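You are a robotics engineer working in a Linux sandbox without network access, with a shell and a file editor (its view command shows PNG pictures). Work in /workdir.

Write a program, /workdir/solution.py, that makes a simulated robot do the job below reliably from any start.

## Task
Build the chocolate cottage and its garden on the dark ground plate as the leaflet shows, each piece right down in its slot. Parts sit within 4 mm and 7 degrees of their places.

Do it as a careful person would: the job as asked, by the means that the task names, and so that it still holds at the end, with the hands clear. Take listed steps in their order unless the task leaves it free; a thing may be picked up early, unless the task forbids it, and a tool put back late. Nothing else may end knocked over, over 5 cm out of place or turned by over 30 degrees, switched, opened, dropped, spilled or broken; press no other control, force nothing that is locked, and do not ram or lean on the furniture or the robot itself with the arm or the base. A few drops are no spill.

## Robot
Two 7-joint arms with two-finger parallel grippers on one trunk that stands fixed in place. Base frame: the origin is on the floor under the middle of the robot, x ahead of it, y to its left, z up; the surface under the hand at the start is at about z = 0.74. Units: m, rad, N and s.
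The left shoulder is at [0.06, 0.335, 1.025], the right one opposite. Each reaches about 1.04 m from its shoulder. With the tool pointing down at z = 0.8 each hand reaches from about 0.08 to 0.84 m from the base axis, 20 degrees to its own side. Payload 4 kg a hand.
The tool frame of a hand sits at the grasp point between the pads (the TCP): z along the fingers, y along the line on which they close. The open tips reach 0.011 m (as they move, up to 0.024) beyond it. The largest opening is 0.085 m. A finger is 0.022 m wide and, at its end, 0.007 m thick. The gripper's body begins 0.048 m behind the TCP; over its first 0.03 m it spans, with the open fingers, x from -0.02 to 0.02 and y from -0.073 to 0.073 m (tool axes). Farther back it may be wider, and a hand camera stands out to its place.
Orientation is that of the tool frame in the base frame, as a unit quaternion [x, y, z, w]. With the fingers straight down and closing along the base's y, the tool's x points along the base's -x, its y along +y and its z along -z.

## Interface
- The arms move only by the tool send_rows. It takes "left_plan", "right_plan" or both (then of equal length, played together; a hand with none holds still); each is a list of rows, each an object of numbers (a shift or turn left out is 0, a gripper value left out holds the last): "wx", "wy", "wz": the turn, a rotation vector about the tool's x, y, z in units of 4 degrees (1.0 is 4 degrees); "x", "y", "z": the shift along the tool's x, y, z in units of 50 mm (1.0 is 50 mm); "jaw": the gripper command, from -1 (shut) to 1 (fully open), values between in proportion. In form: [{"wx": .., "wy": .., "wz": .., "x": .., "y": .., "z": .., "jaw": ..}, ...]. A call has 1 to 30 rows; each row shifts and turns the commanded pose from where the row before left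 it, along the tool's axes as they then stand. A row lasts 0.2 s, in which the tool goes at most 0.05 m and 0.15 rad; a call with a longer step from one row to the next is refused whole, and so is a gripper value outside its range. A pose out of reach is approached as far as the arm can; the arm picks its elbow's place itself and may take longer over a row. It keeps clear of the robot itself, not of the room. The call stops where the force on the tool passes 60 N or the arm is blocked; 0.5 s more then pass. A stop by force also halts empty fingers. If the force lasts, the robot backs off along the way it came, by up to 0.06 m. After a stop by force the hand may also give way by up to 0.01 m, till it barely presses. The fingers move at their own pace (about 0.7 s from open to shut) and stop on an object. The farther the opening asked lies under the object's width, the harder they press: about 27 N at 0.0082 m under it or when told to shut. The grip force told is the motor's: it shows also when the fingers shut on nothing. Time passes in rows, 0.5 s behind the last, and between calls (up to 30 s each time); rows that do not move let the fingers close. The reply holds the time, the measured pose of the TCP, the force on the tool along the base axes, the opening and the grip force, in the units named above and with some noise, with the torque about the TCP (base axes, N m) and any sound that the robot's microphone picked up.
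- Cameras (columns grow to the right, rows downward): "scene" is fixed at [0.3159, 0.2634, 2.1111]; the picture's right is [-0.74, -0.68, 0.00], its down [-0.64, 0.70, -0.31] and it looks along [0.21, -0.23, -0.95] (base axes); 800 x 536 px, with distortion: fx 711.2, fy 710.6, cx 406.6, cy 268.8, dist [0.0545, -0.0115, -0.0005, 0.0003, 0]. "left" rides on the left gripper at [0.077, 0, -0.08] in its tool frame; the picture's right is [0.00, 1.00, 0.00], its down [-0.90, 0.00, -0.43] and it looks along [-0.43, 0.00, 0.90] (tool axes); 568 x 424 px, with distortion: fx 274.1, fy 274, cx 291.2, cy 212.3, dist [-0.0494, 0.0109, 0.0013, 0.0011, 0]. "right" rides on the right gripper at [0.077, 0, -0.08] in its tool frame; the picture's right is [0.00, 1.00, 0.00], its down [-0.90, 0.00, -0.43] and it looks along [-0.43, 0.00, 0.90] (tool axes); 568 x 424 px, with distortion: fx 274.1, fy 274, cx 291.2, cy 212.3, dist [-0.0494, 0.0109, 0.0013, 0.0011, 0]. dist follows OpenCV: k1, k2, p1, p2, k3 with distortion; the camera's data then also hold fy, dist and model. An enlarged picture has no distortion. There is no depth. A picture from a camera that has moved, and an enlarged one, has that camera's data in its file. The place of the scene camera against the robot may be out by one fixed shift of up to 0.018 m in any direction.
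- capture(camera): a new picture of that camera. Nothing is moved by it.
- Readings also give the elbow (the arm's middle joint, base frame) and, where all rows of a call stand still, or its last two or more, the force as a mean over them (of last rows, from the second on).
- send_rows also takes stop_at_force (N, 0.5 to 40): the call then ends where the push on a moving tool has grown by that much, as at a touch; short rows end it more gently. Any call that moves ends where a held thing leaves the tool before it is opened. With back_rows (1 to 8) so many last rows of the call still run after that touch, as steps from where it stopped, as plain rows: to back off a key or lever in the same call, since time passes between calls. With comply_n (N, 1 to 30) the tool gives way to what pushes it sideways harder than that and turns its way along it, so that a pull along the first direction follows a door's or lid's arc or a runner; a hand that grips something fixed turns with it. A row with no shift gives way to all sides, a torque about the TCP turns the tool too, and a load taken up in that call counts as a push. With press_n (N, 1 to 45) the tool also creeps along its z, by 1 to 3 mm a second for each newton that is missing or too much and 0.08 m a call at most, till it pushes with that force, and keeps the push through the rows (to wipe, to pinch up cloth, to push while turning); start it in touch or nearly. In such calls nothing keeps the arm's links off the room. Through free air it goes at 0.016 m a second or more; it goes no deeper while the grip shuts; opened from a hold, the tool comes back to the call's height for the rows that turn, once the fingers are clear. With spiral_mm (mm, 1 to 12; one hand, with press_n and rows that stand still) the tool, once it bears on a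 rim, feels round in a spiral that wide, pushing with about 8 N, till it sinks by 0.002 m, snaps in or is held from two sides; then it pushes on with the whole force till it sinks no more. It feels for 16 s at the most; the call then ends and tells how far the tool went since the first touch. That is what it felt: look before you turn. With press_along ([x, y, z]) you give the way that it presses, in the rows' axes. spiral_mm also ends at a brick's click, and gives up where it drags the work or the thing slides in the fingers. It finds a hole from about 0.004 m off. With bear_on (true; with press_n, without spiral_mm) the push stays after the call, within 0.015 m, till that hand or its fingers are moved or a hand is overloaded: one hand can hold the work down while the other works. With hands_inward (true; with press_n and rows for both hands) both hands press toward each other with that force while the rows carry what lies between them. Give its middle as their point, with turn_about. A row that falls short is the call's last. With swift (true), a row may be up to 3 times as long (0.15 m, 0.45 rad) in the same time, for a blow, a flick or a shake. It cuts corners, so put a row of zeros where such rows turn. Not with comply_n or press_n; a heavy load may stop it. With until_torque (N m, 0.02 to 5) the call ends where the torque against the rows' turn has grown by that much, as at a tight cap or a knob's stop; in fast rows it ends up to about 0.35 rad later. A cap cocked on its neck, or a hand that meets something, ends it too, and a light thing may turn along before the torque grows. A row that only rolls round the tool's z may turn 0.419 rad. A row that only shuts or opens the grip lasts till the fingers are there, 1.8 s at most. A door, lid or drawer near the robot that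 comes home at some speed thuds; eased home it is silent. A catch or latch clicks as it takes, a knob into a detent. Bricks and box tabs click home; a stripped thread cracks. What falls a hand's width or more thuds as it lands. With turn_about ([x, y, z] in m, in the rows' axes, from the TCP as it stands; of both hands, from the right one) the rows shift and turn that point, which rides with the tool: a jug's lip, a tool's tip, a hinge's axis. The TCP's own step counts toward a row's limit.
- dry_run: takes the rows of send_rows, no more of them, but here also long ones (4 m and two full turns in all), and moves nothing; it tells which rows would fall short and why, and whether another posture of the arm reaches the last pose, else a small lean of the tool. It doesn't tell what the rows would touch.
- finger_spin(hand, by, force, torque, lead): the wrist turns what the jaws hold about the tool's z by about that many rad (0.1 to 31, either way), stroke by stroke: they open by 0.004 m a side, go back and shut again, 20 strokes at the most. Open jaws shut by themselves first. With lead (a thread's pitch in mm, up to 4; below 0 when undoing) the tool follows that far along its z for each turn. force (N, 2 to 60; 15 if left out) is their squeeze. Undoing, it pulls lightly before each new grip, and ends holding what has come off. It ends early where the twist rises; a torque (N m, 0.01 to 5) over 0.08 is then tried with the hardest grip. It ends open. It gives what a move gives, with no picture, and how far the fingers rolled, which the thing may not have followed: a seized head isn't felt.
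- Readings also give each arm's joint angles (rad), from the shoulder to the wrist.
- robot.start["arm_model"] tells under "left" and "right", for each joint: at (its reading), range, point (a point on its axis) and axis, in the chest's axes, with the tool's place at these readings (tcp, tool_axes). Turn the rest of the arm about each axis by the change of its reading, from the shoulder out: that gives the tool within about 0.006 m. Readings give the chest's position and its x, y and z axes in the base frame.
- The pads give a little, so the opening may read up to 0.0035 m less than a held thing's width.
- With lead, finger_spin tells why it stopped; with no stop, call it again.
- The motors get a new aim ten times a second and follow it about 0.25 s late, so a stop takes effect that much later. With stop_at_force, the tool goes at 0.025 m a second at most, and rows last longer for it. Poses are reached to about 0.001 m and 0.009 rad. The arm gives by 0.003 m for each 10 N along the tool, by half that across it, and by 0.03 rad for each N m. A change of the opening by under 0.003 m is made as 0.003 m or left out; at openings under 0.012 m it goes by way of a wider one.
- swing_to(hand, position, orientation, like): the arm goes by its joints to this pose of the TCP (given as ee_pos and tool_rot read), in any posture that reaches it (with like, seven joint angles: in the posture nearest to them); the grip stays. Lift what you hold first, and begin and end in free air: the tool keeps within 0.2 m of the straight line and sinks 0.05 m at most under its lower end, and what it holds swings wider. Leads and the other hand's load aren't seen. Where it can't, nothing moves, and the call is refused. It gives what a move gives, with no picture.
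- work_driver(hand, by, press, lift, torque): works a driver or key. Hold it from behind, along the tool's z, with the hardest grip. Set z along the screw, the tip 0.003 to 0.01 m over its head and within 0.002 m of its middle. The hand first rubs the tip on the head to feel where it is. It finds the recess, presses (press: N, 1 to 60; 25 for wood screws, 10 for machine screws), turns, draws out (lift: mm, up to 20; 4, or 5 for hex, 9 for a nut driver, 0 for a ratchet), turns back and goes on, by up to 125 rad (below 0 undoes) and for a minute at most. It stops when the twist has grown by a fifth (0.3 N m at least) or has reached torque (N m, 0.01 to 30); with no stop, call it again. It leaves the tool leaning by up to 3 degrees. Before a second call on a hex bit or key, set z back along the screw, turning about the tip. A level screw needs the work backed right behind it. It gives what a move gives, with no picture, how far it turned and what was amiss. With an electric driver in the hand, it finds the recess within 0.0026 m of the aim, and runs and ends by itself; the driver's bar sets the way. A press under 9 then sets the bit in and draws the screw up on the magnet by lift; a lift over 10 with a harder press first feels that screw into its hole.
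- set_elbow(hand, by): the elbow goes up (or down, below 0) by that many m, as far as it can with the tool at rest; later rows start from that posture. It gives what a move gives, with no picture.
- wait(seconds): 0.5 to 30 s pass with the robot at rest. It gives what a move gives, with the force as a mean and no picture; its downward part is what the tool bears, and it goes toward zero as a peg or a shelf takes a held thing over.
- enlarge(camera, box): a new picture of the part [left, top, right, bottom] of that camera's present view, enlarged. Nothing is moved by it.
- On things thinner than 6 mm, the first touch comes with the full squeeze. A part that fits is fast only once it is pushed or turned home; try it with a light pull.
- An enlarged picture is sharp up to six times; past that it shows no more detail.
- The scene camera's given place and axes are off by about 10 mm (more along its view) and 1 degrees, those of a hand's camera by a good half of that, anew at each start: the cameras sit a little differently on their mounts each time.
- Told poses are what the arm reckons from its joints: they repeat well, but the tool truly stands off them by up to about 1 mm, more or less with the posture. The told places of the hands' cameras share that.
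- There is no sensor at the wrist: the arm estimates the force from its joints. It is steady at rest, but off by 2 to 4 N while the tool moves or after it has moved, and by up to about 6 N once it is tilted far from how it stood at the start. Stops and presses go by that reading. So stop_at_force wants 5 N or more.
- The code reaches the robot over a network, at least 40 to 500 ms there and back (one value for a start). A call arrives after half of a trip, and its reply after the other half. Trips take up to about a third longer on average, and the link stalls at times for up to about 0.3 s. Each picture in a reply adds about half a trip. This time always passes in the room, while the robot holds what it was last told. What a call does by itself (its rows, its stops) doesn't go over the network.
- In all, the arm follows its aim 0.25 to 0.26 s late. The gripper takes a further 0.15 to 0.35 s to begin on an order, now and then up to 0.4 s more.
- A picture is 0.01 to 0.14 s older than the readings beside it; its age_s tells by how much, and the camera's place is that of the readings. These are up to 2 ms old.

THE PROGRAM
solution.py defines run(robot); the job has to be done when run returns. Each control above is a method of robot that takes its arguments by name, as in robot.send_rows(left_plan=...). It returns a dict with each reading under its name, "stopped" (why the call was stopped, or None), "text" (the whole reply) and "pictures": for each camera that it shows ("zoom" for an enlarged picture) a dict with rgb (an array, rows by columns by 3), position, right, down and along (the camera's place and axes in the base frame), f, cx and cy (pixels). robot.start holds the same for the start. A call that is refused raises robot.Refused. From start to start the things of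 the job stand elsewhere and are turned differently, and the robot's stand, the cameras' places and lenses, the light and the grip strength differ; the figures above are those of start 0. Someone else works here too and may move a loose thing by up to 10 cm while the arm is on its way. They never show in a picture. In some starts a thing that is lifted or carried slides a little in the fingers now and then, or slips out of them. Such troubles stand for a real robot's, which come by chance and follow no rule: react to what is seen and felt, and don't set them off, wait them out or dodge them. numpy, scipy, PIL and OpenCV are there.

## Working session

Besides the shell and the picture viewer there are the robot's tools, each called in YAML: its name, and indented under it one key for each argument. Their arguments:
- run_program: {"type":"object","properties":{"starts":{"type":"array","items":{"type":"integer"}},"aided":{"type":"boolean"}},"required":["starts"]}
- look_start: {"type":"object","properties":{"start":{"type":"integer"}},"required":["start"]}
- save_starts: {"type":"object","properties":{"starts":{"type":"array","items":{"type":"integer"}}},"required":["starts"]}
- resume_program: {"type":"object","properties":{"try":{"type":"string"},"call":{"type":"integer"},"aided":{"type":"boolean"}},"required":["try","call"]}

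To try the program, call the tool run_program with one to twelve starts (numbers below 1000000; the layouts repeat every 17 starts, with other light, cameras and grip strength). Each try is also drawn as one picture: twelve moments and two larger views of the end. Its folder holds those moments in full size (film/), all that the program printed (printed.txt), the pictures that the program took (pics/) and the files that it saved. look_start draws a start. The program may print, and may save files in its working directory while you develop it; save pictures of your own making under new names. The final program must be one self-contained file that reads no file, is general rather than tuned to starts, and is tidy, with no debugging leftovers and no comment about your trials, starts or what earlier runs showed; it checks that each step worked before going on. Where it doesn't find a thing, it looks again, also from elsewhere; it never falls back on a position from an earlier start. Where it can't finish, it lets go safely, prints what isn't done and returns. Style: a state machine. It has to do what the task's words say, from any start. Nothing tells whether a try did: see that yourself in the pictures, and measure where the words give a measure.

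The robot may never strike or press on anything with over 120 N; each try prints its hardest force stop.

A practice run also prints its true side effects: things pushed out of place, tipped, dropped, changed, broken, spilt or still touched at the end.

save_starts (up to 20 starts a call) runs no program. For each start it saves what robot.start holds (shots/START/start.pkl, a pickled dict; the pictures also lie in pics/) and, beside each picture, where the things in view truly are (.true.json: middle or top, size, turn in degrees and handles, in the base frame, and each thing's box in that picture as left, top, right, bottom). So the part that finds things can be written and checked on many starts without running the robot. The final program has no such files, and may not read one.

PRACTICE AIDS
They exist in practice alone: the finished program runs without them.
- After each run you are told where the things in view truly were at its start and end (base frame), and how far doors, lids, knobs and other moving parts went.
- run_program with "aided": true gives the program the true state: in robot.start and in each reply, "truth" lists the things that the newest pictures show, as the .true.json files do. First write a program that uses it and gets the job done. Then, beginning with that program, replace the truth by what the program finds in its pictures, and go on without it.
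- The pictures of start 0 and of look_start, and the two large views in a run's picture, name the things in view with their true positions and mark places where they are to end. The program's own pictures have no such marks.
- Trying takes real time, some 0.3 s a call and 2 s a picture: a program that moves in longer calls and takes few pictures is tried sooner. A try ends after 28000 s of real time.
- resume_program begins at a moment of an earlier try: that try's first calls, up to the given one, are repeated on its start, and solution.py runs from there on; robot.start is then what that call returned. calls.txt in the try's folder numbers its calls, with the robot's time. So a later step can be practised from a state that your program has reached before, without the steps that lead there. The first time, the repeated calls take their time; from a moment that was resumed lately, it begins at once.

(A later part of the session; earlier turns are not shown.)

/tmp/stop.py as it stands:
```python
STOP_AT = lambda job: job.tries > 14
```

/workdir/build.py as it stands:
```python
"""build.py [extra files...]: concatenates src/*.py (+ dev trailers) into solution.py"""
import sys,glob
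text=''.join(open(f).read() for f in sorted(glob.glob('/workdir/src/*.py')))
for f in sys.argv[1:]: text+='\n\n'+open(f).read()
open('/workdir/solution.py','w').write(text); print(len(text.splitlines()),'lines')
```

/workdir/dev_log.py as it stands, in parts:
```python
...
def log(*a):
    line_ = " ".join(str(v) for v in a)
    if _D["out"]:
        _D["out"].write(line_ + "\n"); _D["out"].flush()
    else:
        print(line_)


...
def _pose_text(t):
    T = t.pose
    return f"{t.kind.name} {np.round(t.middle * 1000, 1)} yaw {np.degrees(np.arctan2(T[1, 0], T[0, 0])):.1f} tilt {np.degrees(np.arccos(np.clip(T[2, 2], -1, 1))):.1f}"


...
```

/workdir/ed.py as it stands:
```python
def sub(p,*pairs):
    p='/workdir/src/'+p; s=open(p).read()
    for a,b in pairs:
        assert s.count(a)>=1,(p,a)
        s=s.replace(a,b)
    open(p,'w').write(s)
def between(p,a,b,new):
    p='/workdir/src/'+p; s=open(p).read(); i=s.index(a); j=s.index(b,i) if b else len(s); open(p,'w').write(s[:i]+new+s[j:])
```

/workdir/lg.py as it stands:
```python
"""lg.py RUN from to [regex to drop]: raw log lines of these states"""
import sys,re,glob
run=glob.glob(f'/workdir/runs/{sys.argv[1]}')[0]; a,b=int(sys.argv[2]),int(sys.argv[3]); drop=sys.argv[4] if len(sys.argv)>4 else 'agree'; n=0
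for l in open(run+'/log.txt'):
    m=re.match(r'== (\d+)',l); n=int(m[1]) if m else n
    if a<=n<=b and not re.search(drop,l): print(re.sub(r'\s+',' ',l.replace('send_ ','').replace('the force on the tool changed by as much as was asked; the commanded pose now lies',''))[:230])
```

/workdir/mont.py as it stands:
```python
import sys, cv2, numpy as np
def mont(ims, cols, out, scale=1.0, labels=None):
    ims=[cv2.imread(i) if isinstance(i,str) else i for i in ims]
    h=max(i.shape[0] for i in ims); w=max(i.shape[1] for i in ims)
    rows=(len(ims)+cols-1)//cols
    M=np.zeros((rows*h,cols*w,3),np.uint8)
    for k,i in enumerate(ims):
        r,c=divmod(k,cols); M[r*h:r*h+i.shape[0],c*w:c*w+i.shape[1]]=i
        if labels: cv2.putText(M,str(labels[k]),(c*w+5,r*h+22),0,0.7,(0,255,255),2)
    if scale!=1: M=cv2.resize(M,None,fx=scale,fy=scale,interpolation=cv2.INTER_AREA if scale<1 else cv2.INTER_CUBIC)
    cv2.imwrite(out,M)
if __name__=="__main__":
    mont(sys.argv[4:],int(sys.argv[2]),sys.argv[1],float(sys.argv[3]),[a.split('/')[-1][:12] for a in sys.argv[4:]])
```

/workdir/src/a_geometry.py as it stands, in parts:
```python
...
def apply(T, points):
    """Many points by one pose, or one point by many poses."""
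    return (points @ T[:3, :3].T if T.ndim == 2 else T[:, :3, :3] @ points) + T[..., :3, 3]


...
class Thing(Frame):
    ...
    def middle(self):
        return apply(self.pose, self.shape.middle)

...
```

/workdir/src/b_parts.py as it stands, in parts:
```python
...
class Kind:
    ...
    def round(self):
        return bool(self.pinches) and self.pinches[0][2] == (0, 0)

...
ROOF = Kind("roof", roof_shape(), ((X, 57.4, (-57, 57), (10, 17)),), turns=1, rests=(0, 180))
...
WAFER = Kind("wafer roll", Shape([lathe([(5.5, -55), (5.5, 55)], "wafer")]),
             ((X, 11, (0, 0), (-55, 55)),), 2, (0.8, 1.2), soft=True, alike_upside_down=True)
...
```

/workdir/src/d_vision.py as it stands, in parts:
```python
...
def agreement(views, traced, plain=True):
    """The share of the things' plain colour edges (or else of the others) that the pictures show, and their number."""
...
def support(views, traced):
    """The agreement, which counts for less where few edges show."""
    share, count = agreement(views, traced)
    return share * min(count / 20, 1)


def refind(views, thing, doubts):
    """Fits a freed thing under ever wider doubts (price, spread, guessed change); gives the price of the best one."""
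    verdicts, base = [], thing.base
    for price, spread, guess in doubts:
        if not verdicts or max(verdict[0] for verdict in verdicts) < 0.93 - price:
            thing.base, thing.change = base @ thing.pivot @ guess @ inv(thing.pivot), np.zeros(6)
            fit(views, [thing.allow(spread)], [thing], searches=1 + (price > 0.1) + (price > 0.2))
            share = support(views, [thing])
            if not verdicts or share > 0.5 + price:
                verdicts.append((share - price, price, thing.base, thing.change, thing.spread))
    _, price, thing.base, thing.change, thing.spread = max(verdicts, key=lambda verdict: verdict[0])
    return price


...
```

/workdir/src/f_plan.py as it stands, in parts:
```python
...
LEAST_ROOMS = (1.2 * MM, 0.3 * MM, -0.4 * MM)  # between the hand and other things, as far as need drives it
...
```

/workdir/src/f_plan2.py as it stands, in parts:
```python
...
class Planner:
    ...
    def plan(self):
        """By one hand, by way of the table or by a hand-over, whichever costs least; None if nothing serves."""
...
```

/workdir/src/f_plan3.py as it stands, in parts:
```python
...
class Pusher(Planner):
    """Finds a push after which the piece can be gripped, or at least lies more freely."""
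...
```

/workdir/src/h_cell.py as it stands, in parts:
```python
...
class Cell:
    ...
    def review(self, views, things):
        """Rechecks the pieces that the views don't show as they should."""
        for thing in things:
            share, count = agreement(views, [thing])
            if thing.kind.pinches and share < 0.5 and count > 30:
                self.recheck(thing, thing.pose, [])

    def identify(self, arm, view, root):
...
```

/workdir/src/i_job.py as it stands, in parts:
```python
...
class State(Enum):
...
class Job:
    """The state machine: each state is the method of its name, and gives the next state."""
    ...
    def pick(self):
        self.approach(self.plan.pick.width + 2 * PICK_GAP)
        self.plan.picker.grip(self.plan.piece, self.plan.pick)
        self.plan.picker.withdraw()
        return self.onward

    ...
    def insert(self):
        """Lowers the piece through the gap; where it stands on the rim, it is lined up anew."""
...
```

```bash
cd /workdir; python3 lg.py 030_start72 50 54 | cut -c1-215;  python3 lg.py 030_start72 60 68 | cut -c1-215
```

```text
== 50 CARRY [chimney] call 267 t 450 cpu 74 
 268 swing r n0 [ 399.9 -399.9 1020. ] F [ 2. -1. 1.] open 85.1 0.0 t 454 dq 0.07 
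 269 swing l n0 [688.4 175.9 930.8] F [-1. 0. -0.] open 19.5 27.3 t 454 dq 0.04 
 270 swing l n0 [703.5 74.8 965.6] F [ 0. 1. -0.] open 19.5 27.5 t 456 dq 0.07 
 271 swing l n0 [720. -97.4 965.1] F [-1. 2. -0.] open 19.5 27.3 t 458 dq 0.09 
 272 l n1 [721. -97.6 963.8] F [ 0. 2. -0.] open 19.5 27.2 t 460 
 273 swing r n0 [ 618.4 -198.2 939.2] F [-1. 3. 4.] open 85.1 0.0 t 465 dq 0.01 
 MEASURE h 116.6 stray 2.91 off [ 1.66 2.21 116.61 0.5 -0.53 -0.62] inhand [-1.04 0.97 0.77 0.01 0.3 0.82] plate [707.19 -17.19 -99.65] 
== 51 ALIGN [chimney] call 275 t 465 cpu 77 
 276 l n1 [719.5 -99.9 964. ] F [ 0. 1. -0.] open 19.5 27.5 t 469 
 277 l n27 [720.5 -97.9 859. ] F [-2. -1. -0.] open 19.5 27.3 t 475 
 278 l n1 [719.8 -99. 857.9] F [ 0. -0. -0.] open 19.5 27.3 t 476 
 279 l n1 [719.1 -99.9 858.3] F [-1. 1. -1.] open 19.5 27.6 t 477 
 MEASURE h 10.8 stray 2.40 off [-2.06 -1.1 10.79 -0.27 1.25 0.29] inhand [-0.49 0.81 1.04 -0.11 -0.56 0.66] plate [707.14 -17.25 -99.7 ] 
 282 l n1 [719.6 -97.9 859.1] F [-0. 0. -0.] open 19.5 26.8 t 479 
 MEASURE h 11.6 stray 0.85 off [ 0.44 0.66 11.59 -0.36 -0.23 -0.25] inhand [-0.41 0.82 1.11 -0.14 -0.5 0.64] plate [707.17 -17.2 -99.69] 
== 52 INSERT [chimney] call 284 t 479 cpu 80 
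 285 l n7 [719.3 -97.9 853.9] F [-1. 1. -1.] open 19.5 27.2 t 483 STOP stopped in row 7 (left hand): on the row's line, as far along as th 
 MEASURE h 7.0 stray 0.73 off [ 0.28 0.6 7.01 -0.3 -0.13 -0.27] inhand [-0.42 0.75 1.12 -0.14 -0.52 0.63] plate [707.18 -17.3 -99.71] 
 288 l n5 [719.4 -98.5 854.6] F [-4. 3. 10.] open 19.5 27.4 t 486 
 MEASURE h 4.7 stray 0.77 off [ 0.02 0.72 4.74 -0.22 -0.16 -0.29] inhand [-0.38 0.77 1.14 -0.12 -0.52 0.64] plate [707.18 -17.42 -99.69] 
== 53 ALIGN [chimney] call 290 t 486 cpu 84 
 291 l n4 [719.7 -99.4 851.9] F [-1. -1. -0.] open 19.5 26.8 t 491 
 MEASURE h 4.9 stray 0.80 off [ 0.4 0.68 4.88 0.2 -0.1 0.05] inhand [-0.68 0.76 0.91 -0.08 -0.55 0.67] plate [707.25 -17.36 -99.72] 
 294 l n4 [719.6 -99.8 859.4] F [-0. 0. -1.] open 19.5 27.1 t 496 
 MEASURE h 12.1 stray 0.17 off [ 0.15 0.06 12.08 0.11 -0.01 0.04] inhand [-0.7 0.8 0.94 -0.1 -0.56 0.67] plate [707.06 -17.3 -99.7 ] 
== 54 INSERT [chimney] call 296 t 496 cpu 89 
 297 l n7 [719.6 -99.3 847. ] F [-1. 2. 2.] open 19.5 27.2 t 500 
 MEASURE h -0.2 stray 0.67 off [ 0.33 0.56 -0.23 0.2 -0.09 0.09] inhand [-0.84 0.78 0.81 -0.09 -0.55 0.67] plate [707.18 -17.46 -99.71] 
== 60 CARRY [door] call 319 t 532 cpu 94 
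 320 swing l n0 [617.6 165.5 842.4] F [-1. -1. -1.] open 25.6 22.8 t 533 dq 0.01 
 321 swing l n0 [656.6 92.9 911. ] F [-0. 1. -2.] open 25.6 22.8 t 535 dq 0.01 
 322 swing l n0 [659.9 -14.1 918.1] F [-0. -0. -0.] open 25.6 22.4 t 536 dq 0.01 
 323 swing r n0 [ 647.4 -164.8 909.2] F [0. 4. 6.] open 85.1 0.0 t 539 dq 0.04 
 MEASURE h 130.5 stray 2.24 off [ -2.2 0.33 130.49 0.59 0.59 -0.14] inhand [-0.94 1.02 0.55 0.28 0.35 0.31] plate [707.12 -17.29 -99.69] 
== 61 ALIGN [door] call 325 t 539 cpu 96 
 326 l n1 [660. -16.4 919.1] F [-1. 0. 1.] open 25.6 23.0 t 541 
 327 l n30 [659.6 -16.5 797.8] F [0. 0. 0.] open 25.6 23.8 t 547 
 328 l n1 [659.4 -16.4 799.9] F [-0. -0. -1.] open 25.6 22.5 t 548 
 MEASURE h 12.4 stray 0.29 off [ 0.24 0.05 12.39 -0.24 -0.2 0.39] inhand [-0.57 0.96 0.14 0.29 -0.15 0.31] plate [707.33 -17.51 -99.71] 
== 62 INSERT [door] call 330 t 548 cpu 97 
 331 l n7 [659.9 -16.1 794.8] F [-1. 0. -1.] open 25.6 23.2 t 552 STOP stopped in row 6 (left hand): on the row's line, as far along as th 
 MEASURE h 7.2 stray 0.32 off [-0.03 0.21 7.18 -0.3 -0.21 0.37] inhand [-0.68 0.97 0.12 0.29 -0.12 0.3 ] plate [707.18 -17.6 -99.7 ] 
 334 l n5 [659.9 -16.2 794. ] F [-1. 0. -1.] open 25.6 22.6 t 556 STOP stopped in row 5 (left hand): on the row's line, as far along as th 
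 MEASURE h 6.6 stray 0.31 off [-0.1 0.19 6.6 -0.12 -0.27 0.36] inhand [-0.61 0.96 0.11 0.29 -0.18 0.32] plate [707.18 -17.55 -99.7 ] 
== 63 ALIGN [door] call 336 t 556 cpu 102 
 337 l n3 [660. -16.5 799.6] F [-0. 0. -1.] open 25.6 22.9 t 560 
 MEASURE h 12.0 stray 0.32 off [ 0.13 0.17 12. -0.41 -0.01 0.4 ] inhand [-0.65 0.97 -0.02 0.3 -0.04 0.3 ] plate [707.26 -17.41 -99.69] 
== 64 INSERT [door] call 339 t 560 cpu 104 
 340 l n7 [659.9 -16.3 794.5] F [-0. 1. 0.] open 25.6 23.2 t 564 STOP stopped in row 6 (left hand): on the row's line, as far along as th 
 MEASURE h 7.1 stray 0.30 off [-0.09 0.13 7.14 -0.48 -0.04 0.39] inhand [-0.71 0.97 -0.05 0.3 -0.05 0.3 ] plate [707.23 -17.5 -99.71] 
 343 l n5 [659.7 -16.5 787.2] F [-0. 2. 3.] open 25.6 23.0 t 568 
 MEASURE h 3.3 stray 8.96 off [-0.09 8.87 3.32 0.77 0.29 -0.38] inhand [ 7.93 0.96 -0.85 0.27 1.1 1.16] plate [707.22 -17.46 -99.69] 
== 65 ALIGN [door] call 345 t 568 cpu 108 
 346 l n6 [653.8 -16. 795.9] F [ 5. -1. -0.] open 25.6 22.5 t 572 
 MEASURE h 8.7 stray 2.90 off [-0.06 -2.74 8.67 -0.58 -0.19 -0.76] inhand [-1.69 1.05 -0.31 0.37 -0.53 0.93] plate [703.59 -17.44 -99.28] 
 349 l n2 [652.9 -16.8 796.4] F [-2. 0. 1.] open 25.6 23.1 t 576 
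 MEASURE h 8.6 stray 2.55 off [ 0.6 -2.4 8.58 -1.15 -0.05 0.33] inhand [-0.5 1.09 0.29 0.39 -0.41 0.85] plate [703. -17.54 -99.26] 
 352 l n2 [655.1 -15.3 799.8] F [-1. 0. -1.] open 25.6 22.8 t 578 
 MEASURE h 12.2 stray 1.27 off [-1.21 0.37 12.25 0.47 0.22 -0.14] inhand [-0.47 1.09 0.28 0.4 -0.4 0.84] plate [702.9 -17.54 -99.23] 
 355 l n1 [655. -16.2 798.7] F [-1. 1. -1.] open 25.6 23.0 t 581 
 MEASURE h 11.0 stray 0.21 off [-0.16 -0.09 11.01 -0.24 -0.07 -0.15] inhand [-0.47 1.09 0.28 0.4 -0.4 0.85] plate [702.99 -17.6 -99.23] 
== 66 INSERT [door] call 357 t 581 cpu 114 
 358 l n7 [654.9 -16.4 787.4] F [-0. 1. 1.] open 25.6 22.2 t 585 
 MEASURE h -0.3 stray 0.10 off [-0.03 0.02 -0.32 -0.2 -0.07 -0.15] inhand [-0.55 1.1 0.3 0.39 -0.41 0.86] plate [702.91 -17.59 -99.24] 
== 67 RELEASE [door] call 360 t 585 cpu 116 
 361 l n1 jaw [654.8 -16.3 785.9] F [-1. 1. -0.] open 32.8 0.1 t 588 
 362 l n4 [655. -16.2 806.8] F [ 0. 0. -2.] open 32.8 0.0 t 590 
 363 l n4 [654.1 -17.2 918.4] F [0. 0. 0.] open 32.8 0.1 t 591 
== 68 CHECK [right roof] call 363 t 591 cpu 116 
 364 l n1 jaw [654.2 -17.4 918.3] F [0. 0. 0.] open 85.1 0.0 t 593 
 AT door [668.1 -16.7 774.7] yaw -99.6 tilt 0.0 
 SEAT door [-0.02 -0.15 -0.06 0.02 -0.01 -0.38] 
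```

```bash
cd /workdir; export OMP_NUM_THREADS=1; python3 replay.py 030_start72 64 1 2>&1 | cut -c1-170 | tail -12; ls v/o*.png
```

```text
   343 send_ l n5  [659.7 -16.5 787.2] F [-0.  2.  3.] open 25.6 23.0 t 568  
      agree ground plate 0.89 n823 pic135 [-1.   0.1 -0.8  0.1  0.1  0. ] [ 0.  -0.6 -0.9 -0.   0.   0. ]
      agree door 1.00 n7 pic135
      agree door 1.00 n7 pic135
      agree door 1.00 n7 pic135
      agree door 0.94 n16 pic135
      agree door 0.29 n7 pic135
      agree door 0.47 n15 pic135
      agree door 0.18 n17 pic135
      agree door 1.00 n21 pic135
    MEASURE h 3.3 stray 8.96 off [-0.09  8.87  3.32  0.77  0.29 -0.38] inhand [ 7.93  0.96 -0.85  0.27  1.1   1.16] plate [707.22 -17.46 -99.69]
36 overlays
v/o0.png
v/o1.png
v/o2.png
v/o3.png
v/o4.png
v/o5.png
v/o6.png
v/o7.png
v/o8.png
```

```bash
cd /workdir; python3 - <<'EOF'
import cv2,numpy as np
a=cv2.imread('v/o5.png'); b=cv2.imread('v/o8.png'); h=a.shape[0]//2
cv2.imwrite('v/cmp.png',np.vstack([a[:h],b[h:]]))
EOF
```

```text
(no output)
```

View /workdir/v/cmp.png

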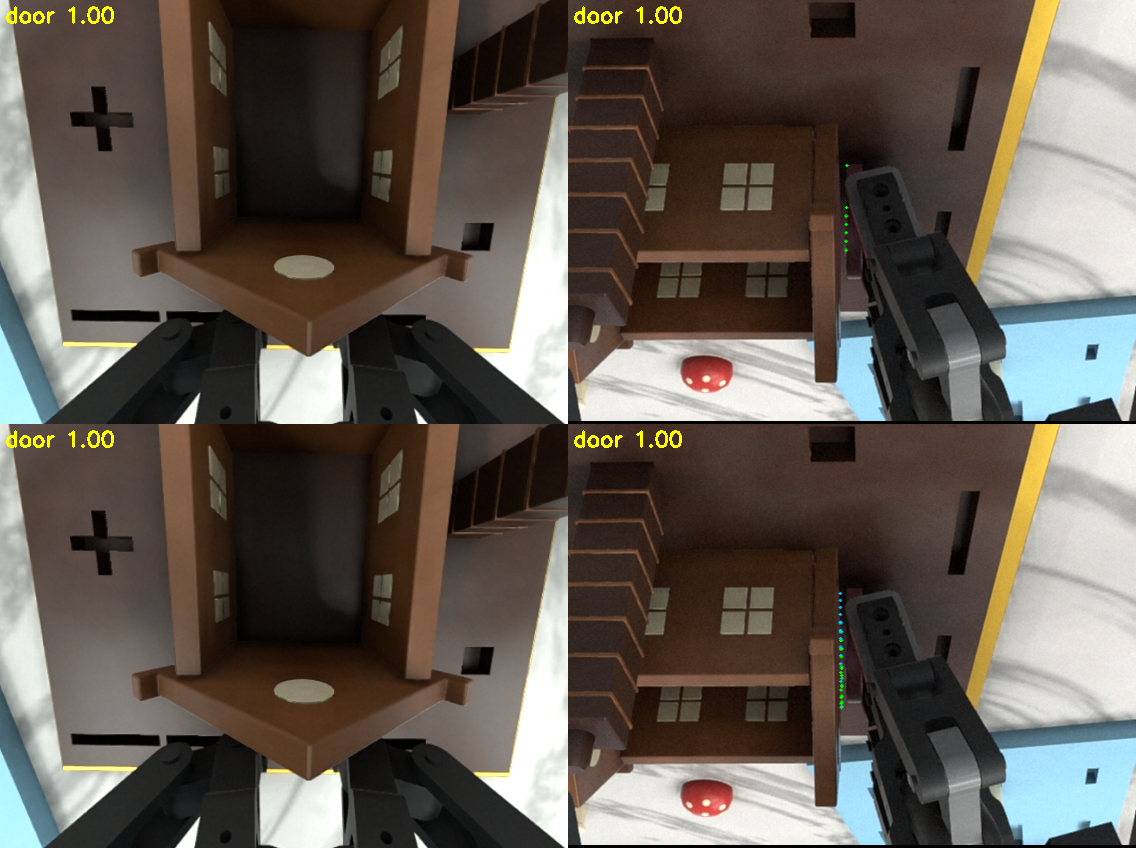

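```bash
cd /workdir; python3 - <<'EOF'
from ed import *
sub('d_vision.py',('''            share = support(views, [thing])
            if not verdicts or share > 0.5 + price:
''','''            share, count = agreement(views, [thing])
            share = share * min(count / 20, 1) if verdicts else 1 - (1 - share) * min(count / 10, 1)
            if not verdicts or share > 0.5 + price:
'''),('''    """Fits a freed thing under ever wider doubts (price, spread, guessed change); gives the price of the best one."""''',
'''    """Fits a freed thing under ever wider doubts (price, spread, guessed change); gives the price of the best one.

    A few edges can neither refute the first doubt nor bear out a wider one.
    """'''))
EOF
export OMP_NUM_THREADS=1; python3 replay.py 030_start72 64 1 2>&1 | cut -c1-170 | tail -3;  python3 replay.py 030_start68 61 1 2>&1 | cut -c1-170 | grep MEAS; cat src/f_plan3.py; cat dev_push.py | head -40
```

```text
      agree door 1.00 n7 pic135
    MEASURE h 0.1 stray 0.25 off [-0.01 -0.15  0.09 -0.35  0.09  0.45] inhand [-0.81  0.97 -0.07  0.3  -0.02  0.31] plate [707.22 -17.46 -99.69]
12 overlays
    MEASURE h 11.3 stray 0.61 off [ 0.36 -0.47 11.35 -0.09 -0.06 -0.08] inhand [-1.   -0.05  1.15 -0.1   0.3  -0.08] plate [722.47 -69.33 -95.24]


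# ---------------------------------------------------------------- pushing a piece that cannot be gripped as it lies

PUSH_STEP, PUSH_STEPS = 16 * MM, 5
PUSH_GAP, LANE = 3.5 * MM, 8 * MM      # the fingers come down so far behind the piece, and touch it so far to each side
LEANS = np.array([turn(Z, way) @ turn(Y, tilt) @ turn(Z, roll - way) @ turn(X, 180) for tilt in (0, 15, 30, 45, 58)
                  for way in range(0, 360, 30 if tilt else 360) for roll in range(0, 360, 90)])


class Push:
    """A straight push of the shut hand along a heading, aside from the piece's middle by a share of its half width."""

    def __init__(self, piece, heading, aside):
        cloud = apply(piece.pose, np.vstack([piece.shape.skin, piece.shape.speckle[0]]))
        frame = shift(cloud.mean(0)) @ turn(Z, heading)
        self.piece, self.frame = piece, frame @ shift(aside * Y * (np.sign(aside) * apply(inv(frame), cloud)[:, 1]).max())
        self.points = apply(inv(self.frame), cloud)
        self.lane = self.points[np.abs(self.points[:, 1]) < LANE]

    def course(self):
        """The piece's poses, six for each step, as it slides and turns ahead of the fingers."""
        T, poses, inertia = np.eye(4), [], 0.8 * self.points[:, :2].var(0).sum()
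        for front in self.lane[:, 0].min() + PUSH_STEP / 6 * np.arange(1, 6 * PUSH_STEPS + 1):
            cloud = apply(T, self.points)
            touch, centre = cloud[(cloud[:, 0] + (np.abs(cloud[:, 1]) > LANE)).argmin()], cloud.mean(0)
            depth, across = max(front - touch[0], 0) * (abs(touch[1]) <= LANE), np.cross(Z, touch - centre)
            angle = across[0] * depth / (inertia + across @ across)
            T = shift(centre + depth * X - angle * across) @ pose(spin(Z * angle)) @ shift(-centre) @ T
            poses.append(self.frame @ T @ inv(self.frame) @ self.piece.pose)
        return np.reshape(poses, (PUSH_STEPS, 6, 4, 4))

    @cached_property
    def grips(self):
        """Tool poses with the fingertips just behind the piece, the lower the better."""
        tips = swept(np.vstack([solid.skin(2 * MM) for solid in hand_at(0).solids[:4]]), LEANS)
        bottom, lowest = tips[..., 2].min(1), self.points[:, 2].min()
        side = np.average(tips[..., 1], axis=1, weights=tips[..., 2] < bottom[:, None] + 4 * MM)
        levels, (x, _, z) = lowest + MM * np.arange(90), self.lane.T
        rears, tools, costs = np.where(np.abs(z - levels[:, None]) < 1.5 * MM, x, 1).min(1), [], []
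        for height in np.arange(lowest + 1.6 * MM, min(z.max() - 2.5 * MM, lowest + 0.035), 2 * MM):
            layers = np.minimum(np.rint((tips[..., 2] - bottom[:, None] + height - lowest) / MM).astype(int), len(levels) - 1)
            behind = (rears[layers] - tips[..., 0]).min(1) - PUSH_GAP
            tools += [shift(at) @ lean for at, lean in zip(np.c_[behind, -side, height - bottom], LEANS)]
            costs += [100 * (height - lowest)] * len(LEANS)
        return Grips(inv(self.piece.pose) @ self.frame @ np.reshape(tools, (-1, 4, 4)), np.zeros(len(costs)), np.array(costs))


class Pusher(Planner):
    """Finds a push after which the piece can be gripped, or at least lies more freely."""

    def plan(self, rng):
        """Chance has a part in the choice, so that a push that did nothing is not tried over and over."""
        options, best = list(self.options(rng)), None
        for count, (bound, site, rest, push, steps) in enumerate(sorted(options, key=lambda option: option[0])):
            if bound + 0.05 * count >= price(best):
                break
            picking = min([GUESS_COST] + [cheapest_grip(grips.costs, visits, 200)[0] for _, grips, visits in self.starts(rest)])
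            for arm in self.placing if site + picking < price(best) and len(push.grips.costs) else ():
                visits = self.visits(arm, push, steps)
                cost, g = cheapest_grip(push.grips.costs * len(visits), visits, 300)
                if g is not None:
                    plan = Plan(site + picking + cost / len(visits), self.piece, arm, visits[0].way(g), arm, visits[-1].way(g))
                    plan.pushed, best = rest, cheapest([best, plan])
        return best

    def options(self, rng):
        """Pushes that keep the piece off other things, as (least cost, the new place's cost, new pose, push, steps)."""
        piece, kind = self.piece, self.piece.kind
        around = self.others + [self.cell.backdrop(piece.corners)]
        least = min(clearance(kind.shape.skin, piece.pose, around, MM)[0], 0) - MM
        for heading, aside in product(np.arange(0, 360, 22.5) + yaw(self.cell.plate.pose), (0, -0.65, 0.65)):
            push = Push(piece, heading, aside)
            for steps, poses in enumerate(push.course() if len(push.lane) else (), 1):
                if clearance(kind.shape.skin, poses[1::2], around, MM).min() < least:
                    break
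                rest = self.settled(poses[-1])
                cloud, standing_ = apply(rest, kind.shape.skin), [thing for thing in self.others if thing.kind.pinches]
                site = self.remoteness(cloud).mean() + 40 * (0.05 - distances(cloud, standing_, 0.05).min()) + rng.random()
                site += 100 * (0.015 - distances(cloud + 2 * MM * Z, self.others, 0.015).min())
                picking = min([GUESS_COST] + [least_cost(grips, visits) for _, grips, visits in self.starts(rest)])
                yield site + picking, site, rest, push, steps

    def settled(self, T):
        """The pose nearest to this one in which the piece rests on what lies under its middle."""
        kind, middle = self.piece.kind, apply(T, self.piece.shape.middle)
        bases = [thing for thing in self.others if not thing.kind.pinches] + [self.cell.table]
        floor = self.cell.floor - cast(bases, np.r_[middle[:2], self.cell.floor], -Z[None])[0][0]
        rest, level = max(((rest, alike @ turn(X, -rest)) for rest in kind.rests for alike in T @ kind.symmetries),
                          key=lambda option: option[1][2, 2])
        return kind.levelled(shift(middle * (1, 1, 0)) @ kind.resting(rest, yaw(level), floor))

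    def visits(self, arm, push, steps):
        """The hand's visits along the push."""
        kind, part = replace(self.piece.kind, turns=1, alike_upside_down=False), self.piece.pose
        things = self.others + [self.cell.table, self.cell.backdrop(self.piece.corners)]
        return [Visit(arm, kind, push.grips, shift(push.frame[:3, 0] * length) @ part, things, 0,
                      self.rise(part, 0.07), self.least)
                for length in np.linspace(0, PUSH_GAP + steps * PUSH_STEP, steps + 1)]
"""dev_push.py cases...: pushes simulated on my own models; a case is a drop number or RUN:STATE"""
import sys; B=sys.argv[1:]
exec(open('/workdir/dev_drop.py').read().split("if __name__=='__main__':\n    rng")[0])
cases=pickle.load(open('/tmp/drops1.pkl','rb'))
def push_sim(cell,piece,A,E,rng):
    assets=[]
    def mesh(P):
        n=f'm{len(assets)}'; assets.append(f'<mesh name="{n}" vertex="{" ".join("%.5f"%x for x in P.ravel())}"/>'); return n
    geoms=[f'<geom type="mesh" mesh="{mesh(apply(t.pose,s.points))}"/>' for t in cell.things if t is not piece and np.linalg.norm(t.middle-piece.middle)<0.3 for s in t.shape.bulk]
    own=''.join(f'<geom type="mesh" mesh="{mesh(s.points)}" density="1200"/>' for s in piece.shape.bulk)
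    A=shift(rng.normal(0,0.0006,3))@A
    fing=''.join(f'<geom type="mesh" friction="1 0.002 0.0002" mesh="{mesh(apply(A,s.points))}" mass="0.2"/>' for s in hand_at(0).solids[:4])
    T=piece.pose; q=Rotation.from_matrix(T[:3,:3]).as_quat()[[3,0,1,2]]; way=E[:3,3]-A[:3,3]; way[2]=0; L=np.linalg.norm(way)
    xml=f'''<mujoco><option timestep="0.001" cone="elliptic" integrator="implicitfast"><flag multiccd="enable"/></option><default><geom condim="6" friction="0.6 0.002 0.0002" solref="0.005 1"/></default><asset>{"".join(assets)}</asset><worldbody>
    <geom type="box" size="0.5 0.7 0.02" pos="0.95 0 {cell.level-0.02}"/>{"".join(geoms)}
    <body pos="{" ".join(map(str,T[:3,3]))}" quat="{" ".join(map(str,q))}"><freejoint/>{own}</body>
    <body><joint name="j" type="slide" axis="{way[0]} {way[1]} 0" damping="100"/>{fing}</body></worldbody><actuator><position joint="j" kp="5000"/></actuator></mujoco>'''
    m=mujoco.MjModel.from_xml_string(xml); dd=mujoco.MjData(m); mujoco.mj_step(m,dd,500); stop=''
    for s in np.arange(0,L,0.0002):
        dd.ctrl[0]=s; mujoco.mj_step(m,dd,10)
        if dd.actuator_force[0]>9: stop=' STOP%.0f'%(s*1000); break
    dd.ctrl[0]=s-0.006; mujoco.mj_step(m,dd,1500)
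    return pose(Rotation.from_quat(dd.qpos[[4,5,6,3]]).as_matrix(),dd.qpos[:3].copy()),stop
def text(piece,T): return '%s t%.0f y%.0f'%(np.round(apply(T,piece.shape.middle)*1000-(0,0,740)),np.degrees(np.arccos(np.clip(T[2,2],-1,1))),np.degrees(np.arctan2(T[1,0],T[0,0])))
for c in B:
    if ':' in c:
        exec(open('/workdir/dev_log.py').read().split("_call = Rig.call")[0]); run,n=c.split(':'); job=_loads(open(f'/workdir/runs/{run}/s{int(n):03d}.pkl','rb').read())[0]; cell=job.cell
        job.step=job.todo[0]; piece=[t for t in cell.strays if t.kind is job.step.kind][0]
    else:
        s,k,where,T,E=cases[int(c)]; job,piece=state_at(s,k); cell=job.cell; piece.put(piece.kind.levelled(E)); cell.strays.add(piece)
    rng=np.random.default_rng(1); print('##',c,job.step.name,text(piece,piece.pose),flush=True)
    for tries in range(6):
        t=time.process_time(); job.tries=tries
        try: job.choose()
        except Setback: print('   NONE cpu %.0f'%(time.process_time()-t),flush=True); break
        p=job.plan
        if p.pushed is None:
            print(f"   PLAN {p.cost:.1f} {p.picker.hand[0]} {d(p.pick)} {p.placer.hand[0]} {d(p.place)}{' RELAY' if p.relayed else ''} cpu {time.process_time()-t:.0f}",flush=True); break
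        A_,E_=p.pick.part@p.pick.grip,p.place.part@p.place.grip; T,stop=push_sim(cell,piece,A_,E_,rng); piece.put(piece.kind.levelled(T))
        print(f"   push {p.cost:.1f} {p.picker.hand[0]} {d(p.pick)} by {np.round((E_-A_)[:2,3]*1000)} z {(apply(A_,hand_at(0).skin)[:,2].min()-cell.level)*1000:.1f} expect {text(piece,p.pushed)} got {text(piece,T)}{stop} cpu {time.process_time()-t:.0f}",flush=True)
```

```bash
cd /workdir; cat > /tmp/pushtest.py <<'EOF'
_choose = Job.choose
_todo = [ROOF, WAFER]
def _forced(self):
    cell = self.cell
    if cell.missing: return State.SURVEY
    if getattr(self, "wanted", None) is not None and self.plan is not None and self.plan.piece not in cell.strays:
        _todo.insert(0, self.wanted)
    if not _todo or self.tries > 8: return State.GIVE_UP
    kind = self.wanted = _todo.pop(0)
    self.step = [s for s in self.steps if s.kind is kind][0]
    piece = sorted([t for t in cell.things if t.kind is kind], key=lambda t: t.middle[0])[0]
    self.plan = Pusher(cell, piece, self.seat, LEAST_ROOMS[0]).plan(np.random.default_rng(1))
    p = self.plan
    log("FORCED", kind.name, _pose_text(piece), p and np.round((p.place.part - p.pick.part)[:2, 3] * 1000), p and np.round(apply(p.pushed, piece.shape.middle) * 1000))
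    return State.LOCATE if p else State.GIVE_UP
Job.choose = _forced
EOF
python3 build.py dev_log.py /tmp/pushtest.py
```

```text
2950 lines
```

run_program:
  starts: [65]
  aided: true

```text
start 65: the program ran to its end; ended at 371 s after 120 calls; force stops 0; side effects: none; picture: runs/031_start65/film.png
truly, at the start (base frame, m): chocolate ground plate middle [0.696, -0.059, 0.748], turned -88.0 degrees; chocolate gable middle [0.742, 0.31, 0.792], turned -79.0 degrees; chocolate gable middle [0.693, 0.301, 0.792], turned -79.0 degrees; chocolate side wall middle [0.644, 0.291, 0.775], turned -79.0 degrees; chocolate side wall middle [0.595, 0.281, 0.775], turned -79.0 degrees; pink chocolate door middle [0.619, 0.163, 0.77], turned -79.0 degrees; chocolate chimney middle [0.751, 0.19, 0.799], turned -79.0 degrees; toadstool stalk middle [0.682, 0.176, 0.76], turned -79.0 degrees; lower tree half middle [0.66, -0.267, 0.787], turned -90.0 degrees; upper tree half middle [0.659, -0.357, 0.794], turned -90.0 degrees; chocolate fence middle [0.61, -0.267, 0.762], turned -90.0 degrees; chocolate fence middle [0.609, -0.357, 0.762], turned -90.0 degrees; chocolate fence middle [0.56, -0.266, 0.762], turned -90.0 degrees; chocolate roof middle [0.792, -0.285, 0.749], turned -88.0 degrees; chocolate roof middle [0.775, -0.389, 0.749], turned -98.0 degrees; wafer roll middle [0.82, -0.488, 0.745], turned -50.0 degrees
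truly, at the end (base frame, m): chocolate ground plate middle [0.696, -0.059, 0.748], turned -88.0 degrees; chocolate gable middle [0.742, 0.31, 0.792], turned -79.0 degrees; chocolate gable middle [0.693, 0.301, 0.792], turned -79.0 degrees; chocolate side wall middle [0.644, 0.291, 0.775], turned -79.0 degrees; chocolate side wall middle [0.595, 0.281, 0.775], turned -79.0 degrees; pink chocolate door middle [0.619, 0.163, 0.77], turned -79.0 degrees; chocolate chimney middle [0.751, 0.19, 0.799], turned -79.0 degrees; toadstool stalk middle [0.682, 0.176, 0.76], turned -79.0 degrees; lower tree half middle [0.66, -0.267, 0.787], turned -90.0 degrees; upper tree half middle [0.659, -0.357, 0.794], turned -90.0 degrees; chocolate fence middle [0.61, -0.267, 0.762], turned -90.0 degrees; chocolate fence middle [0.609, -0.357, 0.762], turned -90.0 degrees; chocolate fence middle [0.56, -0.266, 0.762], turned -90.0 degrees; chocolate roof middle [0.792, -0.285, 0.749], turned -88.0 degrees; chocolate roof middle [0.773, -0.397, 0.749], turned -92.0 degrees; wafer roll middle [0.813, -0.479, 0.745], turned -54.0 degrees
Not done: back gable, front gable, right wall, left wall, chimney, door, right roof, left roof, chimney top, wafer roll, toadstool stalk, lower tree half, toadstool hat, upper tree half, middle fence, left fence, right fence
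END t 371.3 calls 120 pics 46 cpu 82
```

```bash
cd /workdir; grep -E "^==|FORCED|SETBACK|STOP|  roof|wafer" runs/031_start65/log.txt | grep -v agree | cut -c1-170 | head -50;  python3 lg.py 031_start65 4 4 | cut -c1-150; python3 build.py dev_log.py /tmp/stop.py
```

```text
== 1 SURVEY [back gable] call 0 t 0 cpu 0
    roof [ 792.7 -284.1  748.7] yaw -87.9 tilt 0.0
    roof [ 775.9 -387.3  748.7] yaw -98.0 tilt 0.0
    wafer roll [ 822.  -486.8  745.4] yaw 129.9 tilt 90.0
FORCED roof roof [ 775.9 -387.3  748.7] yaw -98.0 tilt 0.0 [-18.  -8.] [ 768. -393.  749.]
== 2 LOCATE [back gable] call 50 t 108 cpu 22
== 3 PUSH [back gable] call 52 t 128 cpu 22
== 4 SURVEY [back gable] call 63 t 147 cpu 23
    roof [ 792.7 -284.2  748.7] yaw -88.0 tilt 0.2
    roof [ 773.9 -396.4  749. ] yaw -91.6 tilt 0.5
    wafer roll [ 821.9 -486.8  745.3] yaw 130.0 tilt 90.0
FORCED wafer roll wafer roll [ 821.9 -486.8  745.3] yaw 130.0 tilt 90.0 [-76. -35.] [ 700. -533.  745.]
== 5 LOCATE [back gable] call 85 t 230 cpu 68
    AT wafer roll [ 821.1 -486.9  745.3] yaw 130.1 tilt 90.0
    TRUE wafer roll [ 820. -488.  745.] -50.0 90
== 6 PUSH [back gable] call 88 t 269 cpu 69
== 7 SURVEY [back gable] call 97 t 287 cpu 69
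    roof [ 792.7 -284.2  748.7] yaw -88.0 tilt 0.2
    roof [ 773.9 -396.4  748.9] yaw -91.6 tilt 0.6
    wafer roll [ 814.4 -478.   745.3] yaw 126.4 tilt 90.0
== 8 GIVE_UP [back gable] call 118 t 359 cpu 82
== 4 SURVEY [back gable] call 63 t 147 cpu 23 
 64 r n1 jaw [ 765.3 -351.1 893.7] F [ 1. -1. 0.] open 85.1 0.0 t 149 
 65 r n1 [ 764.8 -351. 899.5] F [ 0. -2. 1.] open 85.1 0.1 t 150 
 66 swing r n0 [ 726.2 -315.1 946. ] F [ 1. -1. 0.] open 85.1 0.1 t 155 dq 0.05 
 68 swing r n0 [ 720.9 -467.3 945. ] F [ 1. -1. 0.] open 85.1 0.1 t 166 dq 0.03 
 70 swing r n0 [ 674.6 -428.6 928.2] F [ 0. -1. 1.] open 85.1 0.1 t 173 dq 0.03 
 71 swing r n0 [ 652.1 -409.8 920.9] F [-1. -0. 1.] open 85.1 0.0 t 177 dq 0.06 
 72 swing r n0 [ 629.1 -389.9 911.4] F [ 0. -1. 0.] open 85.1 0.1 t 180 dq 0.05 
 74 swing r n0 [ 645.7 -419.7 916.5] F [-1. -1. -1.] open 85.1 0.1 t 184 dq 0.04 
 75 swing r n0 [ 661.7 -449.9 922.6] F [-1. -2. -0.] open 85.1 0.1 t 188 dq 0.01 
 76 swing r n0 [ 696.3 -510.5 911.7] F [-0. -2. -0.] open 85.1 0.0 t 194 dq 0.01 
 78 swing r n0 [ 599.1 -286. 1017.8] F [ 1. -1. 0.] open 85.1 0.0 t 211 dq 0.01 
 79 r n6 [ 708.2 -276.2 906.6] F [ 0. -0. 2.] open 85.1 0.1 t 213 
 81 swing r n0 [ 544.9 -445.2 1017.1] F [-0. -1. -1.] open 85.1 0.0 t 223 dq 0.01 
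 82 r n6 [ 652.4 -468.4 907.1] F [ 1. -1. 1.] open 85.1 0.1 t 225 
 84 swing r n0 [ 772.9 -401.1 912.7] F [ 0. -0. 0.] open 85.1 0.0 t 230 dq 0.02 
 ground plate [697.1 -58.1 748.4] yaw -87.6 tilt 0.0 
 house rack [680.2 242.5 745.9] yaw -78.4 tilt 0.0 
 garden rack [ 609.9 -306.2 745.9] yaw -90.3 tilt 0.0 
 roof [ 792.7 -284.2 748.7] yaw -88.0 tilt 0.2 
 roof [ 773.9 -396.4 749. ] yaw -91.6 tilt 0.5 
 wafer roll [ 821.9 -486.8 745.3] yaw 130.0 tilt 90.0 
 toadstool hat [843.2 156.7 749.5] yaw -0.1 tilt 0.0 
 chimney top [919.2 170.7 749. ] yaw 0.3 tilt 0.0 
 level 0.7399396158242793 [ 3.3 -1.35 -9.23 -0.03 0.16 -0.13] [ -3.01 -0.61 -11.95 -0. -0.16 0.43] 
FORCED wafer roll wafer roll [ 821.9 -486.8 745.3] yaw 130.0 tilt 90.0 [-76. -35.] [ 700. -533. 745.] 
2935 lines
```

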